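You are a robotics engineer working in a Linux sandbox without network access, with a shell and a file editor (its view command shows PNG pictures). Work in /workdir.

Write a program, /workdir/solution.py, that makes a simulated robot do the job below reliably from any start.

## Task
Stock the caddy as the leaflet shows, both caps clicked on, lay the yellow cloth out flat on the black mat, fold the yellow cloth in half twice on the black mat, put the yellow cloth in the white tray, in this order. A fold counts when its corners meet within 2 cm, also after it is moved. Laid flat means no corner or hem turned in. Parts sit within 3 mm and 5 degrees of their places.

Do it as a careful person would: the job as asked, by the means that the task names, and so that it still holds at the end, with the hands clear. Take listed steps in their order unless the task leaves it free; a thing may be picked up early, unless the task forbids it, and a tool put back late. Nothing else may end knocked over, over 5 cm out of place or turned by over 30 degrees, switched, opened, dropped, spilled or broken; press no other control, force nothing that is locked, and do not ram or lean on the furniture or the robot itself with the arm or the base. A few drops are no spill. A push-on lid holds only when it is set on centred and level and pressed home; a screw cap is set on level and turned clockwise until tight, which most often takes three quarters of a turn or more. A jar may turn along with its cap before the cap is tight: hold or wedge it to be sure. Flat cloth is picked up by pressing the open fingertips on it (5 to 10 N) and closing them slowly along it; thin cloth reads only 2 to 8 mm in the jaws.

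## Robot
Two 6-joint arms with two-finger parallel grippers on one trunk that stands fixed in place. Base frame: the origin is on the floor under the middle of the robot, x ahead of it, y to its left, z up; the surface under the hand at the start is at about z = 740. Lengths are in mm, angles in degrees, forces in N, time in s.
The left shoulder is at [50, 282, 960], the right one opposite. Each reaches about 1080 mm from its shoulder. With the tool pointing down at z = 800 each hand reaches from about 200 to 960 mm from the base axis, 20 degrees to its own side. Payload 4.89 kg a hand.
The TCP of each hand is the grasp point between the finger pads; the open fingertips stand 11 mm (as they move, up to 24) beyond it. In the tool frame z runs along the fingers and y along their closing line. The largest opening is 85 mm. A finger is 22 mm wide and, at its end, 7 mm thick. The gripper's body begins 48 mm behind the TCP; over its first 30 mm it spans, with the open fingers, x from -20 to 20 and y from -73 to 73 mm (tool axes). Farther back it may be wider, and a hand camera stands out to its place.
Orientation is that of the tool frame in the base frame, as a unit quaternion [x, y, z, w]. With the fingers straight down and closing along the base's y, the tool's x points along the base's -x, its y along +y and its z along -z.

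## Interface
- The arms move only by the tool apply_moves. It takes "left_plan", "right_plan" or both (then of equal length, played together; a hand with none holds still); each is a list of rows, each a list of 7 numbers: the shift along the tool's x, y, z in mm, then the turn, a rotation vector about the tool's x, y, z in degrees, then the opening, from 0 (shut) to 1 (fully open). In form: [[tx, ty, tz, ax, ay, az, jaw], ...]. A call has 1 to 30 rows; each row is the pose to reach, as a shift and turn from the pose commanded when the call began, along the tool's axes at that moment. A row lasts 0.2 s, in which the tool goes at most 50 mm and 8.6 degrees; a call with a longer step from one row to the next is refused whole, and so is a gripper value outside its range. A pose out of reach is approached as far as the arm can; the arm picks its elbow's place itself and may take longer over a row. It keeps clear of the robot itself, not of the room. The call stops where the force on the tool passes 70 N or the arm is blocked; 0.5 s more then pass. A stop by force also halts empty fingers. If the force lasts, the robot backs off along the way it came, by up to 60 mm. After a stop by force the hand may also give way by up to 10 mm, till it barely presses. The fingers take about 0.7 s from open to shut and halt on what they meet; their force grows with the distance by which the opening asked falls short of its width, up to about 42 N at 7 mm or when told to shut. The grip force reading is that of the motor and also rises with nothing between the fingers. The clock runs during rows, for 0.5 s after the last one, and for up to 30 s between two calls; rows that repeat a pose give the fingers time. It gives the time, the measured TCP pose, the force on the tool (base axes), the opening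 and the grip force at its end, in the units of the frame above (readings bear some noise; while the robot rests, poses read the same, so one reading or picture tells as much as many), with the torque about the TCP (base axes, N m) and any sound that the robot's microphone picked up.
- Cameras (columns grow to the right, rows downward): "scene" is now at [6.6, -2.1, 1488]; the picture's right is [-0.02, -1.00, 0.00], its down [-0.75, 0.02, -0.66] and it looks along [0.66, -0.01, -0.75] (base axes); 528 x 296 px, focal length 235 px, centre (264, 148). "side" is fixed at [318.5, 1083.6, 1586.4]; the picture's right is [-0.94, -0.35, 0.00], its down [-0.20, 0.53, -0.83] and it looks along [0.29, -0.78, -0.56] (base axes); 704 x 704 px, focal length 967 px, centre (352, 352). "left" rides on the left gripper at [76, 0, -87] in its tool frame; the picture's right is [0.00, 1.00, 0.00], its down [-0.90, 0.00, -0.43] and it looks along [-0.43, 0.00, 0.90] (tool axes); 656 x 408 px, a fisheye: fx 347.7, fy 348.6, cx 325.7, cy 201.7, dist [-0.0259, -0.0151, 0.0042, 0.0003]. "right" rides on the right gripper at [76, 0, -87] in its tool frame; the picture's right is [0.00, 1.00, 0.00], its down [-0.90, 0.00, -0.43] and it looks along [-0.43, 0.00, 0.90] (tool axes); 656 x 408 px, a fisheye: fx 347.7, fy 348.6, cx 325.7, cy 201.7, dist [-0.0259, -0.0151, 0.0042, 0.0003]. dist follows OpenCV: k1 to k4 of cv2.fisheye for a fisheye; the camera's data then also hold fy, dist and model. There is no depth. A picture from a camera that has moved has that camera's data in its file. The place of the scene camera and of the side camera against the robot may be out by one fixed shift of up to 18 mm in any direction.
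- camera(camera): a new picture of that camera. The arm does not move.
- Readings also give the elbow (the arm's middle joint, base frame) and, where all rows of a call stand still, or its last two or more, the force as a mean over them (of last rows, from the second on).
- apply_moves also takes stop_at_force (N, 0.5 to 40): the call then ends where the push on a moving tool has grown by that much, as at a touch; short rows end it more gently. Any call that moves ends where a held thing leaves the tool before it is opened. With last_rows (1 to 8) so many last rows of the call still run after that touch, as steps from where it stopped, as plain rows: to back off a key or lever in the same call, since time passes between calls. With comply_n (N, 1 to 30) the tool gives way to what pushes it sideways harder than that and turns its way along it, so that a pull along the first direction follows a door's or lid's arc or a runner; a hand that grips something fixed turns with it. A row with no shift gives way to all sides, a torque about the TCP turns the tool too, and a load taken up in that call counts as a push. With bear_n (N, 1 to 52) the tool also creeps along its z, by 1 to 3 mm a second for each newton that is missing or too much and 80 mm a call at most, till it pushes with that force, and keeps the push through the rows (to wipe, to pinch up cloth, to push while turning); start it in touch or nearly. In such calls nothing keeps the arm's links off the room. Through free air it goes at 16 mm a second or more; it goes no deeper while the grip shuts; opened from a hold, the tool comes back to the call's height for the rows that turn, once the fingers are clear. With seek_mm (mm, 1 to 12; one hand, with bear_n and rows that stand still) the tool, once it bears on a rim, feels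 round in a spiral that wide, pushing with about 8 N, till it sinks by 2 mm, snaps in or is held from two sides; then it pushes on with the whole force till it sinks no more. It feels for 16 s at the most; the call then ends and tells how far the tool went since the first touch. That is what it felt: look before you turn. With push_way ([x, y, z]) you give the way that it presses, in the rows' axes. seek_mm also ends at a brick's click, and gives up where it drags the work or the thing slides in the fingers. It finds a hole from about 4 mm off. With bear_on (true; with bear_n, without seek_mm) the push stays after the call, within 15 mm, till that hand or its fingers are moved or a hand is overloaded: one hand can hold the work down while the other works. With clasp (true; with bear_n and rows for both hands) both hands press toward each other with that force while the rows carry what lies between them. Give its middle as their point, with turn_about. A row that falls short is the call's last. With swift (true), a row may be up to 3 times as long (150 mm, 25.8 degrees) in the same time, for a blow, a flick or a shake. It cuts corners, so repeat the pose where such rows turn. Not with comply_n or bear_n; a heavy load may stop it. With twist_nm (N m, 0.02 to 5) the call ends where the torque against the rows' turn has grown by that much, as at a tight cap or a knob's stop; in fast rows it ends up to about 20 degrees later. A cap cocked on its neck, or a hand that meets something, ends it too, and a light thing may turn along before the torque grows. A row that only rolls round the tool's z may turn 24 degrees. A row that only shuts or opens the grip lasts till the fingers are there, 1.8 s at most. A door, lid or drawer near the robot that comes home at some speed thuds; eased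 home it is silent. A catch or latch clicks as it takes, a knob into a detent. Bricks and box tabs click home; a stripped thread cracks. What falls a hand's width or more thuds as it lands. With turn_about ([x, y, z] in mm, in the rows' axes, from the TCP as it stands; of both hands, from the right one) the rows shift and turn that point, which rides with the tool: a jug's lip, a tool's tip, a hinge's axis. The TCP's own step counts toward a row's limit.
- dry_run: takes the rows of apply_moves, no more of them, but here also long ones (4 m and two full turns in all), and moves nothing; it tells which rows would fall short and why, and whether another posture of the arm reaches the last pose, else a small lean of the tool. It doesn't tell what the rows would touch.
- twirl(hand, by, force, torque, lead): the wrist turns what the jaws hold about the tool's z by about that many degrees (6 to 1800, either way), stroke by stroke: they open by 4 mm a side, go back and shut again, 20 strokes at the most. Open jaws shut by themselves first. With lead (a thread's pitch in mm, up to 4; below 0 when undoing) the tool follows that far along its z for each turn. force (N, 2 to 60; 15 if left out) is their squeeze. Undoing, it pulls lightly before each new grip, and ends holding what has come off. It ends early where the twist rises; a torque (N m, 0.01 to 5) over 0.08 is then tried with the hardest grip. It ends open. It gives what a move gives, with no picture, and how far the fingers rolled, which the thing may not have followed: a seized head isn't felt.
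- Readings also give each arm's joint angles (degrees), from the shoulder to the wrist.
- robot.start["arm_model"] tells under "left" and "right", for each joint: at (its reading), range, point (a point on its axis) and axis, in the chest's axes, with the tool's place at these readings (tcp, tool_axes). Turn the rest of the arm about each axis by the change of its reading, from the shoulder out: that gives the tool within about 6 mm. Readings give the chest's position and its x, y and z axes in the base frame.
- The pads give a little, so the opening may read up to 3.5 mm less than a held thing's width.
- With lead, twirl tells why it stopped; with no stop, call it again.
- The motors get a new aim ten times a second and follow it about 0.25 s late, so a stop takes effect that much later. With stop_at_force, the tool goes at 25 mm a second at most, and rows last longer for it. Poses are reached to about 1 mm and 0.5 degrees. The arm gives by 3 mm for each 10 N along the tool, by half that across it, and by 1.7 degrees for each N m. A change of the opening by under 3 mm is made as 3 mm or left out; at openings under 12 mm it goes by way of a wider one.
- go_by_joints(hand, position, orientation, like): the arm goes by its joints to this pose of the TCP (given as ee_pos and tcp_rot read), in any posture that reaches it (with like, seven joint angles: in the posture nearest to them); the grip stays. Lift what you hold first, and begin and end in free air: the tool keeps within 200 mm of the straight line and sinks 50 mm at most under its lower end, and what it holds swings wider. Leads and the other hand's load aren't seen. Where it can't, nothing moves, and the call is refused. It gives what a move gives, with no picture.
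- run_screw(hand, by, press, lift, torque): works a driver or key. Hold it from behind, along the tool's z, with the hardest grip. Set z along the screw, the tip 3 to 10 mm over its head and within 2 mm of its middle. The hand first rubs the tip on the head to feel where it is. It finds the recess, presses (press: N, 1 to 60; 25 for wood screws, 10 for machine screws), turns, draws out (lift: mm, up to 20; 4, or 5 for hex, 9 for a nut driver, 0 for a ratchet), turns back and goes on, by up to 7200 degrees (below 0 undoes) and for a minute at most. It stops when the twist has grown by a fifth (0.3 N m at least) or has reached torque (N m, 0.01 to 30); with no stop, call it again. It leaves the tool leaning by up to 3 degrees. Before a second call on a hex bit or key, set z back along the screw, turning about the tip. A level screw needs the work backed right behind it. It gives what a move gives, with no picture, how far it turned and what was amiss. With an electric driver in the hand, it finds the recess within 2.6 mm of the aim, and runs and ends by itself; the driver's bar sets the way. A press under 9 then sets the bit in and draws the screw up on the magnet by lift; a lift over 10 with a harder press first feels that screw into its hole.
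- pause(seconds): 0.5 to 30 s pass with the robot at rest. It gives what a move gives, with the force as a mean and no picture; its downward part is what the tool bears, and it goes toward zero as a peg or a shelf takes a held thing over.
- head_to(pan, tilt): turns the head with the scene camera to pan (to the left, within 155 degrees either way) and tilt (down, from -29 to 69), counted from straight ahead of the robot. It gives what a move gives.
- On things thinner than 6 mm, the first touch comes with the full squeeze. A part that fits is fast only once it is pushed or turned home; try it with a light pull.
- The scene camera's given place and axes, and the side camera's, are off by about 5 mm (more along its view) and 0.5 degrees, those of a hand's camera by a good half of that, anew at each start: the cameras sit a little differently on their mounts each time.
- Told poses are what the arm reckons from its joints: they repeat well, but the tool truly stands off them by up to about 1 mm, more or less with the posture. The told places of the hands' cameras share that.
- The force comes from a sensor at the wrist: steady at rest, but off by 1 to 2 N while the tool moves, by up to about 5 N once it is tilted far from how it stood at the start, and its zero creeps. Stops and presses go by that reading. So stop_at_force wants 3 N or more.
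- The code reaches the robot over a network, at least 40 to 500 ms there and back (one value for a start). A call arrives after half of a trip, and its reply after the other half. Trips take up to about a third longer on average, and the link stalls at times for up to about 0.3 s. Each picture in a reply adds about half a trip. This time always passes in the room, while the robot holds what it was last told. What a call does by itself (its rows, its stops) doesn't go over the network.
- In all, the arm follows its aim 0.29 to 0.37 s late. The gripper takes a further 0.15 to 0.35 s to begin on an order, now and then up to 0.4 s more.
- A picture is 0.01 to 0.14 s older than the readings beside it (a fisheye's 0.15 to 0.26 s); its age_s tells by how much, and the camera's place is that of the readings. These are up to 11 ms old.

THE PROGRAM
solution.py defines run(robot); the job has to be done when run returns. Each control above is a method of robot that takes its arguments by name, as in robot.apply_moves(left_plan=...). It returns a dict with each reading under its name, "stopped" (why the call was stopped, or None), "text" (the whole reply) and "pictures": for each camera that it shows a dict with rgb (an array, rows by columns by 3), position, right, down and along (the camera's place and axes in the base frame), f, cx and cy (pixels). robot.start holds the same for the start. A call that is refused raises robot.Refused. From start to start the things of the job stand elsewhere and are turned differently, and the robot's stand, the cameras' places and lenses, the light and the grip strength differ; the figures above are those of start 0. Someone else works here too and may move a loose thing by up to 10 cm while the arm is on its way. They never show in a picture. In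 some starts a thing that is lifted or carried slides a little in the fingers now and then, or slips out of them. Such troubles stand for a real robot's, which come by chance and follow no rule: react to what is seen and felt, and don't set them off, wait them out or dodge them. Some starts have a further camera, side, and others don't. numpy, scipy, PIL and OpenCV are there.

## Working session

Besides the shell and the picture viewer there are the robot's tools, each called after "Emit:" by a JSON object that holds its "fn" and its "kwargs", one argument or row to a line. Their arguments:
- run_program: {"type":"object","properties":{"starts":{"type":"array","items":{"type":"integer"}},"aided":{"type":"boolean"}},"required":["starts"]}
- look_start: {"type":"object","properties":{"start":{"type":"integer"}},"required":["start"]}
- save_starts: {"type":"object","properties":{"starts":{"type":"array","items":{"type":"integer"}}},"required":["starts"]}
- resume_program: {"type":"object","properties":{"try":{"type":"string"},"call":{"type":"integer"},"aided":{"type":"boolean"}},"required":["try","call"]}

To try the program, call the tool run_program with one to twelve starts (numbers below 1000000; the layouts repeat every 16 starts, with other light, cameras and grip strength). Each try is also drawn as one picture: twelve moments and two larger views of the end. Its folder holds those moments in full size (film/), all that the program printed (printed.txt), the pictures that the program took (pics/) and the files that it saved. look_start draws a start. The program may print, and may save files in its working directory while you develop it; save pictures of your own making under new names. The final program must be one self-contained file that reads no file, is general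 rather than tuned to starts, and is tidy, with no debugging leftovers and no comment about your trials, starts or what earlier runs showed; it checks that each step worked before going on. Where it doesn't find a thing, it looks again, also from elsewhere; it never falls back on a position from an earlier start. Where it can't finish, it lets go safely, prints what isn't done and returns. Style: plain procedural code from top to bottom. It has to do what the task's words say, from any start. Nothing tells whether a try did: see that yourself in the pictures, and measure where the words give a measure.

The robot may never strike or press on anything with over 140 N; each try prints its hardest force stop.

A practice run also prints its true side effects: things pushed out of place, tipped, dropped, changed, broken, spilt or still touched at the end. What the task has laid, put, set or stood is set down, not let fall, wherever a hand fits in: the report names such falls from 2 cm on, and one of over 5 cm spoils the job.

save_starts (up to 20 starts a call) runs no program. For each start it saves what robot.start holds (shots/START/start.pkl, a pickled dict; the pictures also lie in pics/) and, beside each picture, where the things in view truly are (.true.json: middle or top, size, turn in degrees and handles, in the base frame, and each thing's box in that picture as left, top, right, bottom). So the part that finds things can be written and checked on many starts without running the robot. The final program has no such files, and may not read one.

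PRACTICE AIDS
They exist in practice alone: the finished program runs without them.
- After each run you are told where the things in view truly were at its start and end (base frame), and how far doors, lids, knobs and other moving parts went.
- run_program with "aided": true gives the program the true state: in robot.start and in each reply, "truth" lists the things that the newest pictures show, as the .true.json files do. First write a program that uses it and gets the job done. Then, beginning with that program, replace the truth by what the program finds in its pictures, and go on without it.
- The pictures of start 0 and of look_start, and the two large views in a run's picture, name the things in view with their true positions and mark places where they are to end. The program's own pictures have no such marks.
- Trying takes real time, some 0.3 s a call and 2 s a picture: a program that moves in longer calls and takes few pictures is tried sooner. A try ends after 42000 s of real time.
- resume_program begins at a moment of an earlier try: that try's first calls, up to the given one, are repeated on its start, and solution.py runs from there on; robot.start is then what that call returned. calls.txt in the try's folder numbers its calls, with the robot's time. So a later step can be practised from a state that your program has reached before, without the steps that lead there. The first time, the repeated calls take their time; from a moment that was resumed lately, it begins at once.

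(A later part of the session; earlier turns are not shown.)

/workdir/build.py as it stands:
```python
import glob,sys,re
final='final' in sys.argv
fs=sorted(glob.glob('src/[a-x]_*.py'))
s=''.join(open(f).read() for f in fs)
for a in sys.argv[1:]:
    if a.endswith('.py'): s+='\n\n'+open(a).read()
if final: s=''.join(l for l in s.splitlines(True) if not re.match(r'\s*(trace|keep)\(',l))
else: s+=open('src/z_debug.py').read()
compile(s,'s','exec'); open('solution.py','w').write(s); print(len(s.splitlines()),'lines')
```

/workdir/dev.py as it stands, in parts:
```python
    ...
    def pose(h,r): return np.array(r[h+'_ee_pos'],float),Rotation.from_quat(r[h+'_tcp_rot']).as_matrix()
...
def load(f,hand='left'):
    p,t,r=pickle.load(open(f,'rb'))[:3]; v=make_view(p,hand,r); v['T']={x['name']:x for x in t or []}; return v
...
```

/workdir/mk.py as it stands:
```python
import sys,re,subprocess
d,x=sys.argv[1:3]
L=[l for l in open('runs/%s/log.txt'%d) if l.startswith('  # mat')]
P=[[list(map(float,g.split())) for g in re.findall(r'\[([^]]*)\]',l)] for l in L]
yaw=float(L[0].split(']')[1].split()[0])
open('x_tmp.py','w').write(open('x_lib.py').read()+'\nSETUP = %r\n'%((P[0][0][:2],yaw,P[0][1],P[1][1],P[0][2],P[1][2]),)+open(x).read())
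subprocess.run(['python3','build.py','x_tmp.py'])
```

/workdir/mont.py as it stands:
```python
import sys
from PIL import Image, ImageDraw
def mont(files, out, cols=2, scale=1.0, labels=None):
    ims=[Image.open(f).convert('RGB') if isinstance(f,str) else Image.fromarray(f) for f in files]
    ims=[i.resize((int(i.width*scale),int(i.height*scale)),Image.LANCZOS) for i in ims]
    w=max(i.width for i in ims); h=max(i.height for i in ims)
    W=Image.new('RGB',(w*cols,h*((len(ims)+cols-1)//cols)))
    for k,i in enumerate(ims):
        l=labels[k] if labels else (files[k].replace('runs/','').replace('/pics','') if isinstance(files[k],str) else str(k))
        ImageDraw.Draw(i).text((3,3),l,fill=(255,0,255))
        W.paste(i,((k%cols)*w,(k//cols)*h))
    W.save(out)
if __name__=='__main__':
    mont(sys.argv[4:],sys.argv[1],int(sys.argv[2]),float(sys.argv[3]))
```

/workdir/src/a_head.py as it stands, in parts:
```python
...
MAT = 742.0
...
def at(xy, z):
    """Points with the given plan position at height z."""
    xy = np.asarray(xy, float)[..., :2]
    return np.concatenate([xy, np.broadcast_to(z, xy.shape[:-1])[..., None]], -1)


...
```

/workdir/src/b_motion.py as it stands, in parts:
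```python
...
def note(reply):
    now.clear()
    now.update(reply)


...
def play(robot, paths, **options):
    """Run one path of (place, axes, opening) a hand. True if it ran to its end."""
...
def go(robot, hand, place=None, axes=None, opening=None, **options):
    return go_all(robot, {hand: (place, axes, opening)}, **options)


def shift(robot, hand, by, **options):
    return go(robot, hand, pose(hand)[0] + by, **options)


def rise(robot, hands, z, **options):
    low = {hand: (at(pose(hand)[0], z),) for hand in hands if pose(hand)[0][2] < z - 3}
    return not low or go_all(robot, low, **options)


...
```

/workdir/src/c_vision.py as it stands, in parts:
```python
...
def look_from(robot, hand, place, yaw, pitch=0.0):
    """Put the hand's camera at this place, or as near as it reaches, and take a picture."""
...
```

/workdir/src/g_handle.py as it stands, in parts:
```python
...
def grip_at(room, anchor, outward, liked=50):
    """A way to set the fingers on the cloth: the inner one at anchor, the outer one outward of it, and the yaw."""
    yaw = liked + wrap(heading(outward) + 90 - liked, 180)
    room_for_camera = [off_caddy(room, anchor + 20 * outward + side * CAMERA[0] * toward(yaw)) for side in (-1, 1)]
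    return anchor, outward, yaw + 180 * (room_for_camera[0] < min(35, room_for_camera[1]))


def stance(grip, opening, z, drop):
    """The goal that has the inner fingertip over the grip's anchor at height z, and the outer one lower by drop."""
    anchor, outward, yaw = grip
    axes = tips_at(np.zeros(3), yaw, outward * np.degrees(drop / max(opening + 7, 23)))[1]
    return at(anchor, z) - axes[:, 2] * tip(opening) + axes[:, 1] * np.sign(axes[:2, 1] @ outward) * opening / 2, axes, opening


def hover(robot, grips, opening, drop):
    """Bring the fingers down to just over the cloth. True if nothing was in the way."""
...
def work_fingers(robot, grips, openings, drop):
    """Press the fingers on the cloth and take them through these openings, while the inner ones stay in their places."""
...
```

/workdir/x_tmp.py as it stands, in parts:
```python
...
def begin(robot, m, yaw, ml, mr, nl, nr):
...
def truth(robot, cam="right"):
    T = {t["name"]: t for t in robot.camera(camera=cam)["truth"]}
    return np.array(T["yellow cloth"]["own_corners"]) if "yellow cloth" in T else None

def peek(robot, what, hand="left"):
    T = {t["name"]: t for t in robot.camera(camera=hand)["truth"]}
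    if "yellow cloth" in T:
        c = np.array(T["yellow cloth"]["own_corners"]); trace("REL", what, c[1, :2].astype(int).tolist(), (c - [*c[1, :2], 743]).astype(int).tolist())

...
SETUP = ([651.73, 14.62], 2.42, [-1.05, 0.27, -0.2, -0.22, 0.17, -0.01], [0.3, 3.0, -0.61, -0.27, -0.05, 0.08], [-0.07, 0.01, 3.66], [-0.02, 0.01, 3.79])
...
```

```bash
cd /workdir && cat src/i_fold.py src/x_main.py src/z_debug.py x_lib.py x_e1.py e.sh pk.py summ.py t12.py
```

```text
# ---------------------------------------------------------------- folding the cloth and putting it away

def plan_fold(room, outline, way, margins, likes, swapped=False):
    """For a fold along a way: where the hands take the hem that lies farthest back, and where they let it go."""
    back_left, back_right, front_right, front_left = quad_toward(outline, way)
    way = unit(front_left + front_right - back_left - back_right)
    order = 1 if swapped else -1
    grips = hem_grips(room, outline, *[back_left, back_right][::order], -way, margins, likes)
    ends = hem_grips(room, outline, *[front_left, front_right][::order], way, margins, likes)
    trace("plan", [float(awkwardness(room, h, g[h][0] + 20 * g[h][1]).round()) for g in (grips, ends) for h in HANDS])
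    return (grips, ends) if handy(room, grips) and handy(room, ends) else None


def plan_first_fold(room, outline):
    """The left hem goes onto the right one. The far corner is for the hand that reaches it more easily."""
    return plan_fold(room, outline, -room["mat"][1][:2, 1], (V["in1"], V["in1"]), (0, 0), swapped=outline[:, 1].mean() > 0)


def plan_second_fold(room, outline):
    """The far end goes onto the near one."""
    return plan_fold(room, outline, -room["mat"][1][:2, 0], V["in2"], (-90, 90))


def turn_over(robot, grips, ends, over, splay=0.0):
    """Take the held hem over in an arc and let it go. The hands lean apart by splay. True if all went well."""
    ways, middle = {}, np.mean([grip[0] for grip in grips.values()], 0)
    for hand, (end, way, yaw) in ends.items():
        start, end = grips[hand][0], end + over * way
        ways[hand] = [tips_at(at((start + end - np.cos(a) * (end - start)) / 2, MAT + V["low"] + (80 - V["low"]) * np.sin(a)), yaw,
                              V["lean"] * way * ramp(a, 0.8, 2.6) + splay * unit(start - middle)) for a in np.linspace(0.35, np.pi, 9)]
    if not carry(robot, ways, step=25, ease=2, settle=1):
        return False
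    keep("shot", [look(robot, hand) for hand in HANDS])
    jaws(robot, HANDS, 45)
    rise(robot, HANDS, 830, step=15)
    keep("shot", [look(robot, hand) for hand in HANDS])
    return True


def behind(end):
    anchor, way, yaw = end
    return anchor - 30 * way, way, yaw


def first_fold(robot, outline, grips, ends):
    if pinch(robot, outline, grips, drop=1.2) and turn_over(robot, grips, ends, V["over1"]):
        iron(robot, {hand: behind(end) for hand, end in ends.items()}, 68)


def second_fold(robot, outline, grips, ends):
    """The hands work so close together here that the left one takes hold first and leans out of the way."""
    park(robot, ["right"])
    if not pinch(robot, outline, {"left": grips["left"]}, drop=2.4):
        return
    go(robot, "left", *tips_at(fingertips("left"), grips["left"][2], 22 * unit(grips["left"][0] - grips["right"][0])))
    if pinch(robot, outline, {"right": grips["right"]}, drop=2.4) and turn_over(robot, grips, ends, V["over2"], 11):
        park(robot, ["left"])
        for anchor, way, _ in ends.values():
            iron(robot, {"right": behind((anchor, way, ends["right"][2]))}, 68)


def put_away(robot, room, outline):
    """Take the folded cloth by its last crease, turn it toward the tray and draw it over the rim."""
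    tray = room["tray"] = find_tray(robot, room["mat"])
    quad = quad_toward(outline, -room["mat"][1][:2, 0])
    outward = left_of(unit(quad[0] - quad[1]))
    anchor, _, yaw = grip = grip_at(room, quad[:2].mean(0) - V["bite3"] * outward, outward, 90)
    if not pinch(robot, outline, {"right": grip}, V["bite3"], 3):
        return
    middle, goal = quad.mean(0), tray[0][:2]
    way = toward(heading(goal - middle) + wrap(heading(tray[1][:, 0]) - heading(goal - middle), 90))
    swing_by, ahead = wrap(heading(way) - heading(outward)), length(anchor - middle)
    path = [tips_at(at(middle + (ahead + 30 * share) * toward(heading(outward) + share * swing_by), MAT + 12), yaw + share * swing_by)
            for share in np.linspace(0, 1, 4)]
    path += [tips_at(at(goal + far * way, MAT + z), yaw + swing_by) for far, z in ((-160, V["high"]), (-50, V["high"]), (ahead + 8, 14))]
    if carry(robot, {"right": path}, step=20, ease=3):
        keep("shot", look(robot, "right"))
        work_fingers(robot, {"right": (goal + (ahead + 8) * way, way, yaw + swing_by)}, [0, 20, 30, 40, 40], -1.3)
        rise(robot, ["right"], 830, step=15)
        keep("shot", look(robot, "right"))


def in_tray(tray, outline):
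    return outside_box(in_mat(tray, outline), TRAY_HALF, TRAY_HALF).max() < -2


def fold_and_put_away(robot, mat, caddy):
    """Each step is judged by how the cloth lies after it. One that changed nothing is repeated; after a spoilt one all begins again."""
    room = dict(mat=mat, caddy=caddy, tray=find_tray(robot, mat), middle=middle_for_cloth(mat, caddy))
    outline, folds = see_cloth(robot, mat), 0
    for _ in range(20):
        if folds == 0:
            outline = spread_cloth(robot, room, outline)
            trace("DO fold1")
            first_fold(robot, outline, *plan_first_fold(room, outline))
        elif folds == 1:
            trace("DO fold2")
            second_fold(robot, outline, *plan_second_fold(room, outline))
        else:
            trace("DO tray")
            put_away(robot, room, outline)
        outline = stand_back(robot, mat)
        if folds == 2 and lies_folded(outline, 2) and in_tray(room["tray"], outline):
            return
        if on_the_mat(mat, outline) and folds > 0 and lies_folded(outline, 2):
            folds = 2
        elif on_the_mat(mat, outline) and folds < 2 and lies_folded(outline, 1) and plan_second_fold(room, outline):
            folds = 1
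        else:
            folds = 0
    raise Stuck("the cloth could not be folded and put in the tray")


def run(robot):
    note(robot.start)
    for hand in HANDS:
        asked[hand], mount[hand] = FULL, np.zeros(6)
    try:
        park(robot, ["right"])
        mat = find_mat(robot, "left")
        caddy = stock_caddy(robot, mat)
        park(robot, ["left"])
        find_mat(robot, "right")
        fold_and_put_away(robot, mat, caddy)
        park(robot, HANDS)
        print("Done.")
    except (Stuck, robot.Refused) as trouble:
        print("Not done:", trouble)


import pickle as _pk, time as _time, sys as _sys
np.set_printoptions(precision=2, suppress=True, linewidth=220)
_log = []
_n = [0]
_C = []
def _w(*a):
    with open('log.txt', 'a') as f: f.write(' '.join('%.2f' % x if isinstance(x, (float, np.floating)) else str(x).replace('\n', '') for x in a) + '\n')
def trace(*a): _w('  #', *a)
def keep(name, obj):
    if name == 'outline' and _C:
        c = np.array(_C[0]['own_corners']); _w('  # TRUE', c.astype(int).tolist(), _C[0]['lies_open'], _C[0]['top_z'], 'gaps', sorted(round(float(length(c[i] - c[j]))) for i in range(4) for j in range(i)))
    if name == 'outline' and obj[1] is not None:
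        views, o = obj; c = (o.min(0) + o.max(0)) / 2; g = at(plan_grid(c - 230, c + 230, 1.0)[:460, :460], MAT + 2)
        w = [shown(v, g) * unit(v['position'] - g)[..., 2] ** 16 + 1e-12 for v in views]
        im = (sum(a[..., None] * sample(v['rgb'], project(v, g)) for a, v in zip(w, views)) / sum(w)[..., None]).astype(np.uint8)
        for p in o[::3]: cv2.circle(im, tuple(np.round(p - c + 230).astype(int)[::-1].tolist()), 0, (255, 0, 0), -1)
        cv2.imwrite('o%03d.png' % _n[0], im[::-1, ::-1, ::-1])
_T0 = _time.time()
LIMIT = 3300
class _Spy:
    def __init__(self, robot): self.r = robot; self.start = robot.start; self.Refused = robot.Refused; self.T = {}
    def __getattr__(self, name):
        f = getattr(self.r, name)
        def call(**k):
            if _time.time() - _T0 > LIMIT: raise Stuck('time')
            t0 = _time.time(); r = f(**k); _n[0] += 1
            fr = _sys._getframe(1); names = []
            while fr and fr.f_code.co_name != 'run': names.append(fr.f_code.co_name); fr = fr.f_back
            who = '/'.join([n for n in names if n not in ('play', 'go_all', 'go', 'look', 'look_from')][:2][::-1])
            if name == 'camera':
                p = r['pictures'][k['camera']]
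                _pk.dump((dict(p, rgb=None), r.get('truth'), {a: b for a, b in now.items() if a not in ('pictures', 'arm_model')}, dict(mount), dict(neutral)), open('%03d_%s.pkl' % (_n[0], k['camera']), 'wb'))
                new = []
                for t in r.get('truth') or []:
                    if t['name'] == 'yellow cloth': _C[:] = [t]; v = (np.array(t['own_corners']).astype(int).tolist(), t['lies_open'], t['top_z'])
                    elif 'tilt' in t: v = ([int(x) for x in t['centre']], t['tilt'])
                    else: continue
                    if self.T.get(t['name']) != v: new.append((t['name'], *v))
                    self.T[t['name']] = v
                _w(_n[0], 'CAM', k['camera'], who, *new)
            elif name != 'dry_run':
                hs = [h for h in HANDS if h + '_plan' in k] or HANDS
                _w(_n[0], who, len(k.get(hs[0] + '_plan', [])), 't%.0f' % r['time_s'], '%.0fs' % (_time.time() - t0),
                   *['%s %s F%s w%s g%.0f' % (h[0], r[h + '_ee_pos'], [round(x) for x in r[h + '_force']], r[h + '_width'], r[h + '_finger_force']) for h in hs],
                   (r['stopped'] or '')[11:75], r.get('heard', ''), *[a[:40] for a in r if 'approached' in a or 'meet' in a])
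            return r
        return call
_run = run
def run(robot):
    t0 = _time.time()
    _run(_Spy(robot))
    _w('real time', _time.time() - t0)
V = dict(tip=46, in1=36, in2=(32, 36), over1=2, over2=5, low=11, lean=15, bite3=40, high=52)
def begin(robot, m, yaw, ml, mr, nl, nr):
    note(robot.start)
    for hand in HANDS:
        asked[hand] = min(now[hand + "_width"], FULL) if now[hand + "_width"] > 11 else 0
    mount.update(left=np.array(ml), right=np.array(mr)); neutral.update(left=np.array(nl), right=np.array(nr))
    mat = [np.array([*m, 742.]), turn(UP * yaw)]
    T = {t["name"]: t for t in robot.camera(camera="scene")["truth"]}
    caddy = (np.array(T["cleaning caddy"]["centre"]), turn(UP * T["cleaning caddy"]["yaw"]))
    t = T["white tray"]
    return dict(mat=mat, caddy=caddy, tray=(np.array(t.get("top", t.get("centre"))), turn(UP * wrap(t["yaw"], 90))), middle=middle_for_cloth(mat, caddy))

def truth(robot, cam="right"):
    T = {t["name"]: t for t in robot.camera(camera=cam)["truth"]}
    return np.array(T["yellow cloth"]["own_corners"]) if "yellow cloth" in T else None

def peek(robot, what, hand="left"):
    T = {t["name"]: t for t in robot.camera(camera=hand)["truth"]}
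    if "yellow cloth" in T:
        c = np.array(T["yellow cloth"]["own_corners"]); trace("REL", what, c[1, :2].astype(int).tolist(), (c - [*c[1, :2], 743]).astype(int).tolist())

def nudge(robot, hand, place, by, force=5, opening=0):
    way = unit(by)
    grip = (np.array(place, float), left_of(way), wrap(heading(way), 180))
    hover(robot, {hand: grip}, opening, 0)
    play(robot, {hand: [(*pose(hand), opening)] * 9}, bear_n=force)
    p, a = pose(hand)
    play(robot, {hand: [(p + at(by, 0) * s, a, opening) for s in (.2, .4, .6, .8, 1, 1)]}, bear_n=force)
    rise(robot, [hand], 830, step=15)
def run(robot):
    room = begin(robot, *SETUP); mat = room["mat"]
    outline = see_cloth(robot, mat)
    tray = room["tray"]
    quad = quad_toward(outline, -room["mat"][1][:2, 0])
    outward, bite = unit(quad[1] - quad[3]), 46
    anchor, _, yaw = grip = grip_at(room, quad[1] - bite * outward, outward, 135)
    pinch(robot, outline, {"right": grip}, bite, 3)
    peek(robot, "pinched", "right")
    middle, goal = quad.mean(0), tray[0][:2]
    way = toward(heading(tray[1][:, 0]) - 135)
    swing_by = wrap(heading(way) - heading(outward) + 180) - 180
    path = []; ahead = length(anchor - middle)
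    for share in np.linspace(0, 1, 7):
        centre = middle + share * (goal - 260 * way - middle)
        path.append(tips_at(at(centre + ahead * toward(heading(outward) + share * swing_by), MAT + 12), yaw + share * swing_by))
    carry(robot, {"right": path}, step=20, ease=2)
    peek(robot, "turned", "right")
    for far, z in ((-165, 50), (-60, 50), (0, 42), (ahead + 5, 14)):
        carry(robot, {"right": [tips_at(at(goal + far * way, MAT + z), yaw + swing_by)]}, step=20, ease=2); peek(robot, int(far), "right")
    work_fingers(robot, {"right": (goal + (ahead + 5) * way, way, yaw + swing_by)}, [0, 20, 30, 40, 40], -1.3); rise(robot, ["right"], 850, step=15); peek(robot, "off", "right")
    go(robot, "right", at(goal, 950)); peek(robot, "above", "right")
#!/bin/bash
d=${1:-$(ls runs | tail -1)}
./lg.sh $d 0 999 'yellow|folded|left the|approached|meet|pinch/go_through' | sed -E "s/\('white tray[^)]*\) ?//" | cut -c1-130; python3 ex.py $d ${2:-6} $(grep CAM runs/$d/log.txt | grep -v -E 'survey|scene|side|see_cloth|find_|genexpr' | cut -d' ' -f1) $(ls runs/$d | grep '^o' | tail -1 | cut -c1-4)
from dev import *
d=sys.argv[1]; L=open('runs/%s/log.txt'%d).read().splitlines(); ims=[];lab=[]
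for i,l in enumerate(L):
    if '# REL' in l:
        n=int(L[i-1].split()[0]); print(n,l[8:].replace(', ',',')); im=view(d,n)['rgb'][int(sys.argv[3]):int(sys.argv[4]),100:556].astype(float)
        ims.append(np.uint8(np.clip((im/255)**.7*270,0,255))); lab.append(l.split()[2])
    elif 'approached' in l or 'meet' in l or 'left the' in l or 'pinch/go_through' in l: print(l[:150])
mont(ims,'v/a.png',int(sys.argv[2]),1.0,lab)
import sys,re,glob
for d in sorted(glob.glob('runs/%s_*'%sys.argv[1])):
    if len(sys.argv)>2 and d.split('start')[1] not in sys.argv[2:]: continue
    out=[]; n=0; who=''; on=False
    for l in open(d+'/log.txt'):
        if l.startswith('  # V'): out.append('='.join(l.split()[2:])); continue
        m=re.match(r'(\d+) (\S+)',l)
        if m:
            n,who=m.groups(); last=l
            if not on: continue
            if 'approached' in l: out.append('SHORT:%s@%s'%(who.split('/')[0],n))
            elif 'left the tool' in l: out.append('LEFT@%s'%n)
            elif 'passed' in l or 'block' in l: out.append('STOP:%s@%s'%(who,n))
            elif 'meet' in l: out.append('MEET@%s'%n)
            if 'pinch/go_through' in l: out.append(''.join(a+'%.0f'%float(b) for a,b in re.findall(r' ([lr]) \[.*?w([\d.]+)',l)))
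        elif '# TRUE' in l and 'take_trail' not in last: out.append('>%d@%s'%(100*float(l.split(']] ')[1].split()[0]),n)+('g'+l.split('gaps')[1].split(',')[1].strip() if do=='fold1' else 'g'+l.split(',')[-1].strip(' ]\n') if do in('fold2','tray') else '') if on else '')
        elif '# DO' in l: do=l.split()[2]; out.append('| '+do); on=True
    print(d[14:],' '.join(out))
import re,glob,sys,numpy as np,subprocess
args=[]
for d in sorted(glob.glob('runs/%s_*'%sys.argv[1])):
    L=open(d+'/log.txt').read().splitlines(); n=0; do=None; ns=[]
    for i,l in enumerate(L):
        if l[0].isdigit(): n=l.split()[0]
        if '# DO' in l: do=l.split()[2]; lean=[]
        if '# lean' in l: lean.append(l.split()[2][0]+l.split()[3])
        if '# TRUE' in l and do in('fold1','fold2','tray'):
            c=np.array(eval(l[l.index('[['):l.index(']]')+2])); f=[x for x in L[i:i+3] if 'folded?' in x and x.split()[2]==('1' if do=='fold1' else '2')]
            if do=='fold1':
                c=c[np.argsort(c[:,0])]; out=[]
                for p in (c[:2],c[2:]):
                    k=[np.linalg.norm(prev[:,:2]-q[:2],axis=1).min() for q in p]; b,t=p[np.argsort(k)]
                    out.append('d%s z%d/%d mv%d'%((t-b)[:2].tolist(),b[2]-743,t[2]-743,min(k)))
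            else: out=[(c-[*np.median(c[:,:2],0).round().astype(int),743]).tolist()]
            print(d[14:],n,do,*lean,*[str(o).replace(', ',',') for o in out],'|',re.sub(r'\s+',' ',re.sub(r'\.\d*','',f[0][14:])) if f else ''); ns.append(n)
        if '# TRUE' in l: prev=np.array(eval(l[l.index('[['):l.index(']]')+2]))
    if ns: args.append(d[14:]+':'+','.join(ns))
subprocess.run(['python3','om.py',sys.argv[1],'9','0.55']+args)
```

View /workdir/start0/pics/000_side.png

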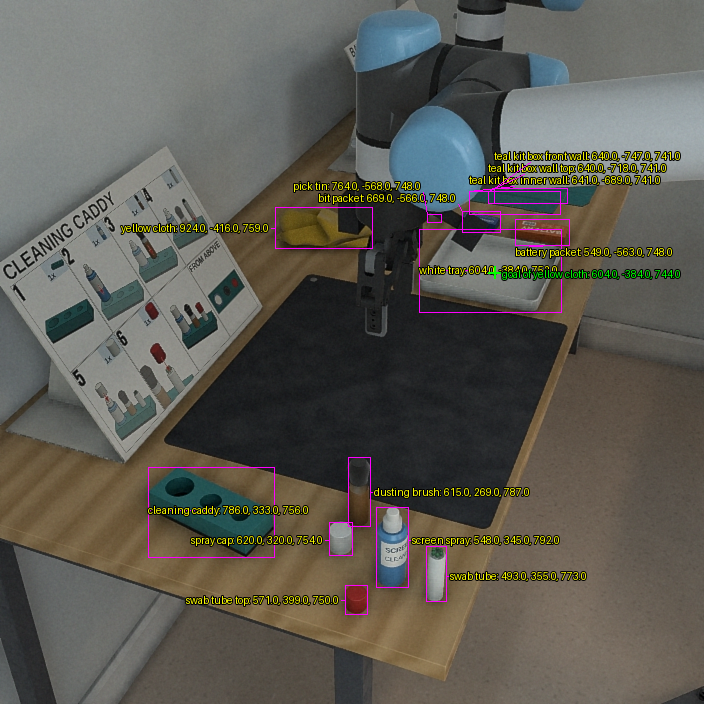

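```bash
cd /workdir && python3 - <<'E'
import json,glob
T=json.load(open(glob.glob('shots/0/pics/*scene.true.json')[0]))
T=T if isinstance(T,list) else T.get('things',T)
for t in T:
    if 'cloth' in t['name'] or 'tray' in t['name'] or 'mat' in t['name']: print(t)
E
ls runs | tail -30 | tr '\n' ' '; ls runs/037_start164 | head -20 | tr '\n' ' '; python3 summ.py 037
```

```text
{'name': 'yellow cloth', 'centre': [924.0, -416.0, 759.0], 'corners': [[798.0, -417.0, 742.0], [815.0, -485.0, 753.0], [1018.0, -415.0, 766.0], [988.0, -360.0, 751.0]], 'top_z': 798.0, 'own_corners': [[915.0, -433.0, 741.0], [1016.0, -378.0, 741.0], [949.0, -463.0, 773.0], [812.0, -466.0, 741.0]], 'lies_open': 0.23, 'box': [331, 94, 367, 128]}
{'name': 'black mat', 'top': [683.0, -21.0, 742.0], 'size': [490.0, 450.0], 'yaw': -91.0}
{'name': 'white tray', 'top': [604.0, -384.0, 744.0], 'size': [199.0, 199.0], 'yaw': -91.0}
{'name': 'white tray', 'centre': [604.0, -384.0, 752.0], 'size': [205.0, 205.0, 24.0], 'yaw': -91.0, 'tilt': 0, 'foot_top_z': [740.0, 764.0], 'box': [328, 139, 394, 183]}
026_start145 026_start149 026_start150 027_start138 028_start138 029_start138 030_start138 031_start138 032_start138 033_start138 034_start138 035_start138 036_start138 037_start160 037_start161 037_start162 037_start163 037_start164 037_start165 037_start166 037_start167 037_start168 037_start169 037_start170 037_start171 038_start138 039_start138 040_start138 041_start138 042_start138 003_left.pkl 005_left.pkl 007_left.pkl 009_left.pkl 012_left.pkl 014_left.pkl 016_left.pkl 018_left.pkl 020_left.pkl 022_left.pkl 025_left.pkl 029_left.pkl 031_left.pkl 037_left.pkl 039_left.pkl 041_left.pkl 043_left.pkl 046_left.pkl 050_left.pkl 052_left.pkl 160 put=hang  | open r3 l2 >36@203 | open r4 l4 >28@241 | open r3 l4 >34@278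 | open r3 l4 >28@316 | open r4 l4 >32@353 | open r3 l4 >41@393 | open r4 l4 >32@431 | open r2 l2 >37@471 | open r3 l2 >40@510 | open r8 l3
161 put=hang  | open r3 l3 r2 >68@220 | open r3 l3 r3 >45@267 | open r3 l4 >53@308 | open r4 l3 >34@345 | open r4 l4 >39@389 | open r3 l2 >43@428 | open r3 l4 >34@468 | open r3 l3 >26@505 | open r4 l4 >27@542 | open r4
162 put=drag  | open r4 l3 r2 >69@215 | open r2 l3 r3 >56@261 | hem l3r2 >82@281 | hem l2r7 >98@301 | iron >98@314 | fold1 l2r2 >50@341g19 | fold2 l3r3 >26@368g21 | tray r10 >26@400g30
163 put=drag  | open r3 l3 r2 >94@197 | iron >97@210 | hem l2r3 >100@230 | hem l3r2 >98@250 | hem l3r3 >100@270 | hem l3r2 >98@290 | hem l3r3 >100@310 | open r3 l2 >39@351 | open r4 l3 >36@388 | open r4 l4 >40@428 | open r4 >35@452 | open r3 >28@473 | open r9 >28@493 | open r8 l2 >38@530 | open r2 l2 >43@570 | open r3 l3 r4 >42@616 | open r3
164 put=hang  | open r3 l10 r3 >95@198 | iron >95@211 | hem l2r3 >100@231 | fold1 l3r3 >50@258g15 | fold2 l3r4 >27@285g25 | tray r4 LEFT@310 >24@317g66 | open r4 >19@338 | open r4 >31@359 | open r4 l4 >31@396 | open r3 l3 >46@434 | open r4 l2 >35@474 | open r3 l2 >46@514 | open r2 l3 r4 >40@560 | open r3 l2 >31@596 | open
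165 put=hang  | open r4 l3 r2 >70@205 | hem l3r3 >100@225 | iron >100@238 | hem l3r2 >100@258 | fold1 l3r3 >50@285g13 | fold2 l4r2 >26@312g24 | tray r3 >25@344g64 | open r4 >21@365 | open r3 l4 >42@406 | hem l3r3 >52@426 | open r4 l8 >34@467 | open r3 l3 >28@505 | open r3 l3 >37@541 | open r5 l3 >37@578 | open r2 l3
166 put=drag  | open r4 l4 r3 >93@227 | iron >93@248 | hem l3r3 >99@268 | iron >100@289 | hem l2r3 >100@309 | iron >99@322 | fold1 l2r2 >52@349g12 | fold2 l3r4 SHORT:carry@359 >26@368g16 | tray r9 >27@400g28 | open r3 >22@424 | open r4 >20@450 | open r5 >20@475 | open r3 l3 r2 >94@522 | iron >98@543 | fold1 l2r2 >51@570g11 | fold2 l4r2 SHORT:carry@580 SHORT:leave_cloth@582 >26@589g24 | open r4 >23@613 | open r4 l3 >24@650 | open r2
167 put=hang  | open r4 l4 >44@195 | open r4 l3 >49@235 | open r3 l3 r2 >47@281 | open r2 l3 >27@318 | open r3 l4 >40@355 | open r4 l3 r2 >74@401 | open r3 l3 >42@440 | open r4 l3 r2 >80@487 | open r4 l3 >33@528 | open r2 l3
168 put=hang  | open r4 l7 >41@196 | open r8 l3 r3 >97@242 | iron >98@263 | hem l2r2 >100@283 | iron >100@296 | hem l3r3 >100@316 | iron >100@329 | hem l3r2 >99@349 | iron >62@362 | open r2 l3 r3 >43@408 | open r3 l3 r2 >96@454 | iron >97@475 | hem l3r7 >97@495 | iron >98@508 | hem l3r3 >99@528 | iron >99@541 | hem l2r3 >100@561 | iron >99@574 | hem l3r3 >100@594 | fold1 l2r3 >49@621g12 | fold2 l3r3 >27@648g24 | tray r3 >25@680g45 | open r4 >22@700 | open r1 l3 r2 >52@747 | hem l2r2 >94@767 | iron >94@788 | hem l2r2
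169 put=hang  | open r4 l4 >41@191 | open r4 l3 >40@232 | open r3 l3 >33@273 | open r3 l3 >43@313 | open r3 l4 >36@353 | open r3 l2 >49@393 | open r3 l2 >30@434 | open r2 l5 >39@471 | open r3 l4 >42@511 | open r3 l3
170 put=drag  | open r4 l3 >53@196 | hem l3r2 >100@216 | fold1 l3r2 >53@243g34 | fold2 l6r3 >27@270g24 | tray r8 >28@302g36
171 put=drag  | open r4 l3 >37@190 | open r3 l3 >42@231 | open r3 l3 >33@271 | open r4 l4 r3 >80@318 | hem l3r2 >97@338 | iron >97@351 | fold1 l3r2 >51@378g23 | fold2 l3r3 >27@405g35 | tray r10 >25@437g44 | open r4 >19@457 | open r4 >20@483 | open r3 l4 >28@525 | open r5 l4 >34@566 | open r3 l2 r3 >54@613 | hem
```

```bash
cd /workdir && cat lg.sh; tail -22 runs/041_start138/log.txt | cut -c1-220; tail -3 runs/041_start138/calls.txt | cut -c1-200; head -3 runs/041_start138/calls.txt | cut -c1-200; cat dev.py ex.py om.py
```

```text
#!/bin/bash
# lg.sh dir from to [pattern]
awk -v a=$2 -v b=$3 '/^[0-9]/{n=$1} n>=a&&n<=b' runs/$1/log.txt | grep -E "${4:-yellow|#|jaws|left the|real}" | sed -E "s/\('(cleaning|screen|dusting|swab|spray|battery|bit|pick|leaflet|black|teal)[^)]*\) ?//g; s/\('yellow cloth', //; s/, /,/g; s/\.[0-9]([],])/\1/g" | cut -c1-150
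84 pinch/work_fingers 9 t324 5s r [633.6, -97.7, 764.2] F[-1, 0, 7] w50.0 g1  
  # levels [2.52]
85 pinch/work_fingers 12 t328 11s r [612.8, -101.9, 769.0] F[1, 0, 7] w9.2 g37  
86 pinch/go_through 3 t329 5s r [611.2, -102.1, 777.8] F[0, 1, 0] w5.3 g21  
87 CAM right put_away/pinch ('yellow cloth', [[526, -204, 743], [525, -197, 743], [519, -192, 761], [512, -197, 761]], 0.23, 778.0)
88 carry/go_through 28 t336 31s r [597.6, -395.5, 779.3] F[0, 2, 1] w3.2 g41  
89 CAM right put_away ('yellow cloth', [[520, -285, 746], [527, -285, 746], [524, -296, 762], [530, -276, 763]], 0.23, 784.0)
90 put_away/work_fingers 9 t338 11s r [597.6, -395.6, 776.2] F[-2, 0, 7] w3.2 g41  
  # levels [10.18]
91 put_away/work_fingers 5 t340 6s r [598.1, -415.4, 773.2] F[0, 0, 0] w39.6 g0  
92 rise/go_through 4 t341 2s r [598.4, -415.4, 829.8] F[0, 0, 0] w39.6 g0  
93 CAM right put_away ('yellow cloth', [[521, -287, 745], [528, -286, 745], [524, -297, 762], [531, -277, 763]], 0.25, 771.0)
94 rise/go_through 3 t343 1s r [597.9, -415.1, 900.3] F[0, 1, 0] w39.6 g0  
95 park/go_through 1 t344 0s l [430.4, 440.0, 1000.5] F[1, 0, 1] w84.8 g0  
96 see_cloth/go_through 12 t347 1s r [552.0, -41.7, 1075.7] F[0, -1, 0] w39.6 g0  
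97 CAM right stand_back/see_cloth
98 see_cloth/go_through 6 t349 1s r [720.6, -55.9, 1082.6] F[0, 0, 0] w39.6 g0  
99 CAM right stand_back/see_cloth
  # outline 2 True 0.25 [-141.73 -447.17] [   8.25 -289.12]
  # TRUE [[521, -287, 745], [528, -286, 745], [524, -297, 762], [531, -277, 763]] 0.25 771.00 gaps [7, 20, 20, 21, 21, 23]
  # folded? 2 [-5.49 -3.95 -3.2  -0.28] 5.64 6.36
real time 321.52
200 347.0 s camera
201 349.1 s apply_moves
202 349.2 s camera
1 2.8 s apply_moves
2 6.5 s apply_moves
3 6.6 s camera
import glob,pickle,sys
src=''.join(open(f).read() for f in sorted(glob.glob('/workdir/src/[a-x]_*.py')))
exec(compile(src,'sol','exec'))
np.set_printoptions(precision=2,suppress=True,linewidth=200)
from mont import mont
if 'pose' not in globals():
    def pose(h,r): return np.array(r[h+'_ee_pos'],float),Rotation.from_quat(r[h+'_tcp_rot']).as_matrix()
for h in HANDS: mount[h]=np.zeros(6)
def load(f,hand='left'):
    p,t,r=pickle.load(open(f,'rb'))[:3]; v=make_view(p,hand,r); v['T']={x['name']:x for x in t or []}; return v
def draw(v,P,s=2,box=None,col=(255,0,0)):
    im=cv2.resize((v['rgb']*(.6+.4*v['clear'][...,None])).astype(np.uint8),None,fx=s,fy=s,interpolation=cv2.INTER_CUBIC)
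    U=project(v,P)*s+(s-1)/2
    for u in U: cv2.circle(im,tuple(np.round(u).astype(int)),1,col,-1)
    if box:
        c=np.clip(np.round((U.min(0)+U.max(0))/2).astype(int),box,np.array(im.shape[1::-1])-box); im=im[c[1]-box[1]:c[1]+box[1],c[0]-box[0]:c[0]+box[0]]
    return im
def trace(*a): print(*a)
def keep(*a): pass
def view(d,n):
    f=glob.glob('/workdir/runs/%s/%03d_*.pkl'%(d,n))[0]; hand=f[:-4].split('_')[-1]
    p,t,r,m,ne=pickle.load(open(f,'rb')); mount.update(m); neutral.update(ne); note(r)
    num=lambda g:int(g.split('/')[-1].split('_')[0])
    k=sorted(glob.glob('/workdir/runs/%s/[0-9]*_%s.pkl'%(d,hand)),key=num).index(f)
    ps=[g for g in sorted(glob.glob('/workdir/runs/%s/pics/*_%s.png'%(d,hand)),key=num) if num(g)>0]
    k+=len(ps)-len(glob.glob('/workdir/runs/%s/[0-9]*_%s.pkl'%(d,hand)))
    p['rgb']=cv2.imread(ps[k])[...,::-1].copy()
    v=make_view(p,hand,r); v['T']={x['name']:x for x in t or []}; return v
from dev import *
import os
d=sys.argv[1]; ims=[];lab=[]
for a in sys.argv[3:]:
    dd,n=(a.split(':') if ':' in a else (d,a))
    if '_' not in dd: dd=d.split('_')[0]+'_start'+dd
    if n[0]=='o':
        im=cv2.imread('runs/%s/o%03d.png'%(dd,int(n[1:])))[45:-45,45:-45,::-1]; im=np.uint8(np.clip(im*(215/np.percentile(im[...,0],90)),0,255)); im=cv2.resize(im,(300,300),interpolation=cv2.INTER_AREA)
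    else:
        v=view(dd,int(n)); im=v['rgb'][60:360,175:475].astype(float); im=np.uint8(np.clip((im/255)**.7*270,0,255))
    ims.append(im); lab.append(a)
mont(ims,'v/a.png',int(sys.argv[2]),1.0,lab)
import sys,glob,cv2,numpy as np
from mont import mont
run,cols,sc=sys.argv[1],int(sys.argv[2]),float(sys.argv[3]); ims=[];lab=[]
for a in sys.argv[4:]:
    s,ns=a.split(':')
    for n in ns.split(','):
        im=cv2.imread('runs/%s_start%s/o%03d.png'%(run,s,int(n)))[45:-45,45:-45,::-1]; ims.append(np.uint8(np.clip(im*(215/np.percentile(im[...,0],90)),0,255))); lab.append(s+':'+n)
mont(ims,'v/a.png',cols,sc,lab)
```

```bash
cd /workdir && grep -n -B3 'TRUE' runs/041_start138/log.txt | grep -E 'CAM|TRUE' | cut -c1-160
cat > x_e1.py <<'E'
def run(robot):
    room = begin(robot, *SETUP); mat = room["mat"]
    c = truth(robot)
    corner = c[:2, :2].mean(0)
    look_from(robot, "right", at(corner + [0, -170], 850), 90, -45)
    peek(robot, "side", "right")
    for _ in range(2): note(robot.pause(seconds=20))
    peek(robot, "40s", "right")
    way = -mat[1][:2, 0]
    grip = grip_at(room, corner + [0, 12] - 62 * way, way, 90)
    hover(robot, {"right": grip}, 12, -1.3)
    work_fingers(robot, {"right": grip}, np.linspace(12, 54, 9), -1.3)
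    peek(robot, "pressed", "right")
    play(robot, {"right": [(*pose("right"), 54)] * 5}, bear_n=30)
    note(robot.pause(seconds=25))
    peek(robot, "pressed25", "right")
    rise(robot, ["right"], 830)
    look_from(robot, "right", at(corner + [0, -170], 850), 90, -45)
    peek(robot, "side", "right")
E
python3 mk.py 026_start138 x_e1.py
```

```text
5-5 CAM right see_cloth ('leaflet', [1001, 31, 873], 0)
7:  # TRUE [[486, 87, 757], [527, -176, 759], [815, -156, 743], [775, 127, 743]] 0.96 759.00 gaps [266, 286, 289, 292, 392, 409]
41-34 CAM right stand_back/see_cloth
43:  # TRUE [[525, -188, 746], [523, -182, 750], [816, -156, 743], [814, -161, 753]] 0.49 764.00 gaps [7, 11, 290, 292, 293, 294]
95-78 CAM right stand_back/see_cloth
97:  # TRUE [[525, -193, 743], [524, -186, 743], [516, -178, 762], [510, -184, 760]] 0.26 767.00 gaps [7, 9, 22, 22, 24, 26]
123-99 CAM right stand_back/see_cloth
125:  # TRUE [[521, -287, 745], [528, -286, 745], [524, -297, 762], [531, -277, 763]] 0.25 771.00 gaps [7, 20, 20, 21, 21, 23]
1672 lines
```

Emit:
{"fn": "resume_program", "kwargs": {
  "try": "041_start138",
  "call": 181,
  "aided": true
}}

```text
start 138: the program ran to its end; ended at 401 s after 21 calls; force stops 0; side effects: none; picture: runs/043_start138/film.png
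truly, at the start (base frame, mm): cleaning caddy middle [627.0, 406.0, 756.0], turned -164.0 degrees; screen spray middle [761.0, 353.0, 792.0], turned 1.0 degrees; dusting brush middle [484.0, 330.0, 787.0], turned -70.0 degrees; swab tube middle [700.0, 296.0, 773.0], turned 176.0 degrees; spray cap middle [567.0, 301.0, 754.0], turned 152.0 degrees; swab tube top middle [476.0, 413.0, 750.0], turned 157.0 degrees; yellow cloth middle [932.0, -305.0, 765.0], its own corners [[919.0, -321.0, 742.0], [1030.0, -302.0, 742.0], [907.0, -366.0, 741.0], [839.0, -339.0, 741.0]], 19% lying open; black mat top [652.0, 14.0, 742.0], turned -88.0 degrees; white tray top [597.0, -354.0, 744.0], turned -88.0 degrees; white tray middle [597.0, -354.0, 752.0], turned -88.0 degrees; bit packet middle [675.0, -531.0, 748.0], turned -2.0 degrees; pick tin middle [770.0, -527.0, 748.0], turned -88.0 degrees; battery packet middle [555.0, -536.0, 748.0], turned 5.0 degrees; leaflet middle [1001.0, 31.0, 873.0], turned -86.0 degrees
truly, at the end (base frame, mm): cleaning caddy middle [627.0, 406.0, 756.0], turned -164.0 degrees; screen spray middle [761.0, 353.0, 792.0], turned 1.0 degrees; dusting brush middle [484.0, 330.0, 787.0], turned -70.0 degrees; swab tube middle [700.0, 296.0, 773.0], turned 176.0 degrees; spray cap middle [567.0, 301.0, 754.0], turned 152.0 degrees; swab tube top middle [476.0, 413.0, 750.0], turned 157.0 degrees; yellow cloth middle [576.0, -110.0, 748.0], its own corners [[526.0, -194.0, 743.0], [524.0, -187.0, 743.0], [517.0, -179.0, 762.0], [511.0, -185.0, 760.0]], 26% lying open; black mat top [652.0, 14.0, 742.0], turned -88.0 degrees; white tray top [597.0, -354.0, 744.0], turned -88.0 degrees; white tray middle [597.0, -354.0, 752.0], turned -88.0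 degrees; battery packet middle [555.0, -536.0, 748.0], turned 5.0 degrees; bit packet middle [675.0, -531.0, 748.0], turned -2.0 degrees; pick tin middle [770.0, -527.0, 748.0], turned -88.0 degrees; teal kit box inner wall middle [655.0, -656.0, 741.0], turned to -0.0 degrees (shut 90.0, open 0.0)
truly, parts that move: teal kit box right front ear turns from 90 (shut) to 0 (open) degrees: -0 at the start, -0 to -0 on the way, -0 at the end; teal kit box inner wall turns from 90 (shut) to 0 (open) degrees: -0 at the start, -0 to -0 on the way, -0 at the end; teal kit box wall top turns from 90 (shut) to 0 (open) degrees: -0 at the start, -0 to -0 on the way, -0 at the end
```

```bash
cd /workdir && d=$(ls runs | tail -1); python3 pk.py $d 3 60 330
```

```text
5 side [524,-186] [[1,-7,0],[0,0,0],[-8,8,19],[-14,2,17]]
8 40s [524,-186] [[1,-7,0],[0,0,0],[-8,8,19],[-14,2,17]]
14 pressed [524,-187] [[2,-7,1],[0,0,0],[-10,7,13],[-14,0,9]]
17 pressed25 [525,-186] [[2,-7,0],[0,0,-1],[-10,6,11],[-14,-1,8]]
18 rise/go_through 2 t398 4s r [560.0, -175.2, 816.6] F[0, 0, 0] w53.6 g0 row 2 (right hand): the held thing left the tool; the commanded  
21 side [524,-187] [[2,-7,0],[0,0,0],[-7,8,19],[-13,2,17]]
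```

View /workdir/v/a.png

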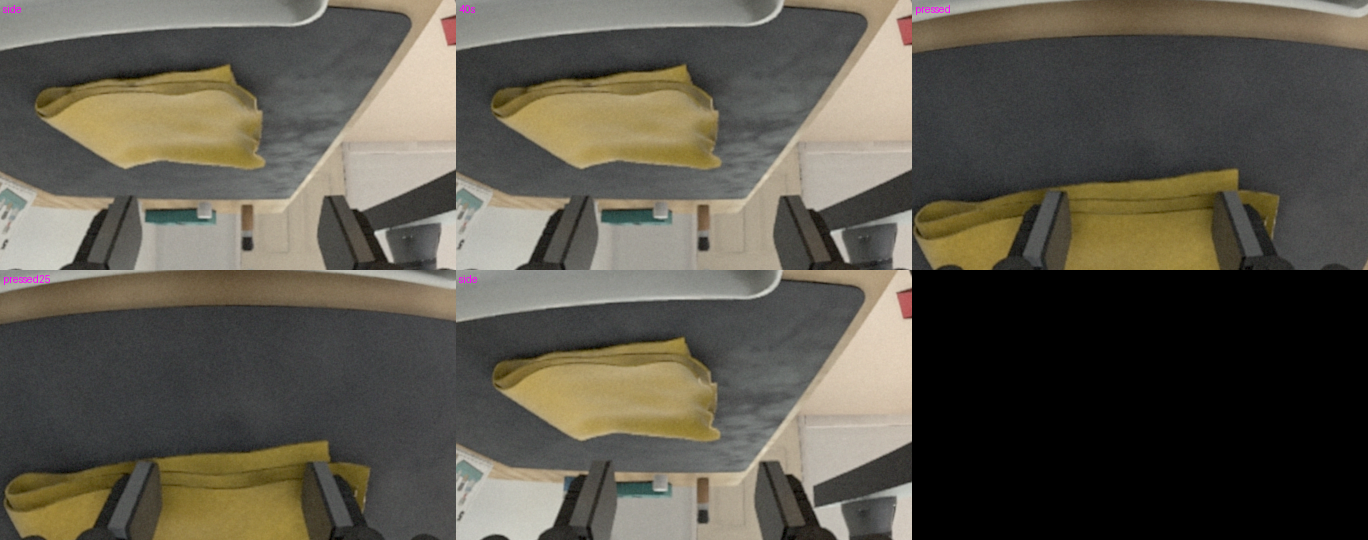

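```bash
cd /workdir && cat > x_e1.py <<'E'
def run(robot):
    room = begin(robot, *SETUP); mat = room["mat"]
    c = truth(robot)
    way = -mat[1][:2, 0]
    hem = np.array([508., -185 + 24])
    grip = grip_at(room, hem - 33 * way, way, 90)
    hover(robot, {"right": (hem - 50 * way, way, grip[2])}, 0, -1.3)
    go(robot, "right", *stance(grip, 0, MAT + 10, -1.3), step=8)
    work_fingers(robot, {"right": grip}, [0, 12, 18, 24, 29, 29], -1.3)
    peek(robot, "pressed", "right")
    work_fingers(robot, {"right": grip}, [29, 24, 18, 12, 0, 0, 0], 1)
    peek(robot, "closed", "right")
    work_fingers(robot, {"right": grip}, [0, 12, 18, 24, 30, 36, 42, 42], -1.3)
    peek(robot, "opened", "right")
    rise(robot, ["right"], 800)
    peek(robot, "off", "right")
    grip = grip_at(room, hem + [8, 0] - 33 * way, way, 90)
    hover(robot, {"right": grip}, 52, 6)
    work_fingers(robot, {"right": grip}, [52, 46, 40, 34, 28, 28], 6)
    peek(robot, "half", "right")
    work_fingers(robot, {"right": grip}, [28, 22, 17, 12, 0, 0, 0, 0], 5)
    peek(robot, "scooped", "right")
    shift(robot, "right", [8, 0, 30], step=8)
    peek(robot, "lifted", "right")
    shift(robot, "right", [-8, 0, -26], step=8)
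    work_fingers(robot, {"right": grip}, [0, 18, 24, 30, 36, 42, 48, 48], -1.3)
    peek(robot, "opened", "right")
    rise(robot, ["right"], 800)
    peek(robot, "off", "right")
E
python3 mk.py 026_start138 x_e1.py
```

```text
1682 lines
```

Emit:
{"fn": "resume_program", "kwargs": {
  "try": "041_start138",
  "call": 181,
  "aided": true
}}

```text
start 138: the program crashed; ended at 355 s after 30 calls; force stops 0; side effects: polish cloth is still touched; picture: runs/044_start138/film.png
truly, at the start (base frame, mm): cleaning caddy middle [627.0, 406.0, 756.0], turned -164.0 degrees; screen spray middle [761.0, 353.0, 792.0], turned 1.0 degrees; dusting brush middle [484.0, 330.0, 787.0], turned -70.0 degrees; swab tube middle [700.0, 296.0, 773.0], turned 176.0 degrees; spray cap middle [567.0, 301.0, 754.0], turned 152.0 degrees; swab tube top middle [476.0, 413.0, 750.0], turned 157.0 degrees; yellow cloth middle [932.0, -305.0, 765.0], its own corners [[919.0, -321.0, 742.0], [1030.0, -302.0, 742.0], [907.0, -366.0, 741.0], [839.0, -339.0, 741.0]], 19% lying open; black mat top [652.0, 14.0, 742.0], turned -88.0 degrees; white tray top [597.0, -354.0, 744.0], turned -88.0 degrees; white tray middle [597.0, -354.0, 752.0], turned -88.0 degrees; bit packet middle [675.0, -531.0, 748.0], turned -2.0 degrees; pick tin middle [770.0, -527.0, 748.0], turned -88.0 degrees; battery packet middle [555.0, -536.0, 748.0], turned 5.0 degrees; leaflet middle [1001.0, 31.0, 873.0], turned -86.0 degrees
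truly, at the end (base frame, mm): cleaning caddy middle [627.0, 406.0, 756.0], turned -164.0 degrees; screen spray middle [761.0, 353.0, 792.0], turned 1.0 degrees; dusting brush middle [484.0, 330.0, 787.0], turned -70.0 degrees; swab tube middle [700.0, 296.0, 773.0], turned 176.0 degrees; spray cap middle [567.0, 301.0, 754.0], turned 152.0 degrees; swab tube top middle [476.0, 413.0, 750.0], turned 157.0 degrees; yellow cloth middle [586.0, -113.0, 750.0], its own corners [[538.0, -185.0, 750.0], [533.0, -180.0, 746.0], [547.0, -181.0, 774.0], [546.0, -181.0, 768.0]], 23% lying open; black mat top [652.0, 14.0, 742.0], turned -88.0 degrees; white tray top [597.0, -354.0, 744.0], turned -88.0 degrees; white tray middle [597.0, -354.0, 752.0], turned -88.0 degrees; battery packet middle [555.0, -536.0, 748.0], turned 5.0 degrees; bit packet middle [675.0, -531.0, 748.0], turned -2.0 degrees; pick tin middle [770.0, -527.0, 748.0], turned -88.0 degrees
Traceback (most recent call last):
  File "solution.py", line 1681, in run
    _run(_Spy(robot))
    ~~~~^^^^^^^^^^^^^
  File "solution.py", line 1625, in run
    work_fingers(robot, {"right": grip}, [0, 18, 24, 30, 36, 42, 48, 48], -1.3)
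    ~~~~~~~~~~~~^^^^^^^^^^^^^^^^^^^^^^^^^^^^^^^^^^^^^^^^^^^^^^^^^^^^^^^^^^^^^^^
  File "solution.py", line 1198, in work_fingers
    play(robot, {hand: [stance(grip, opening, levels[hand], drop) for opening in openings] for hand, grip in grips.items()}, bear_n=7)
    ~~~~^^^^^^^^^^^^^^^^^^^^^^^^^^^^^^^^^^^^^^^^^^^^^^^^^^^^^^^^^^^^^^^^^^^^^^^^^^^^^^^^^^^^^^^^^^^^^^^^^^^^^^^^^^^^^^^^^^^^^^^^^^^^^^
  File "solution.py", line 127, in play
    note(robot.apply_moves(**plans, **options))
         ~~~~~~~~~~~~~~~~~^^^^^^^^^^^^^^^^^^^^
  File "solution.py", line 1656, in call
    t0 = _time.time(); r = f(**k); _n[0] += 1
                           ~^^^^^
Refused: row 1 steps farther than a row can; nothing moved
```

```bash
cd /workdir && d=$(ls runs | tail -1); python3 pk.py $d 3 130 380
```

```text
8 pressed [519,-187] [[3,-7,1],[0,0,0],[-8,6,4],[-16,0,2]]
11 closed [527,-187] [[0,-7,0],[0,0,0],[11,9,3],[-15,2,6]]
14 opened [523,-188] [[2,-7,1],[0,0,0],[-6,8,7],[-14,1,8]]
16 off [523,-188] [[2,-6,0],[0,0,0],[-7,6,12],[-13,1,14]]
22 half [524,-188] [[2,-7,0],[0,0,0],[-6,9,24],[-5,5,21]]
25 scooped [539,-181] [[-1,-4,5],[0,0,0],[7,0,31],[6,-1,25]]
27 lifted [538,-181] [[10,-7,31],[0,0,13],[16,1,58],[15,0,52]]
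```

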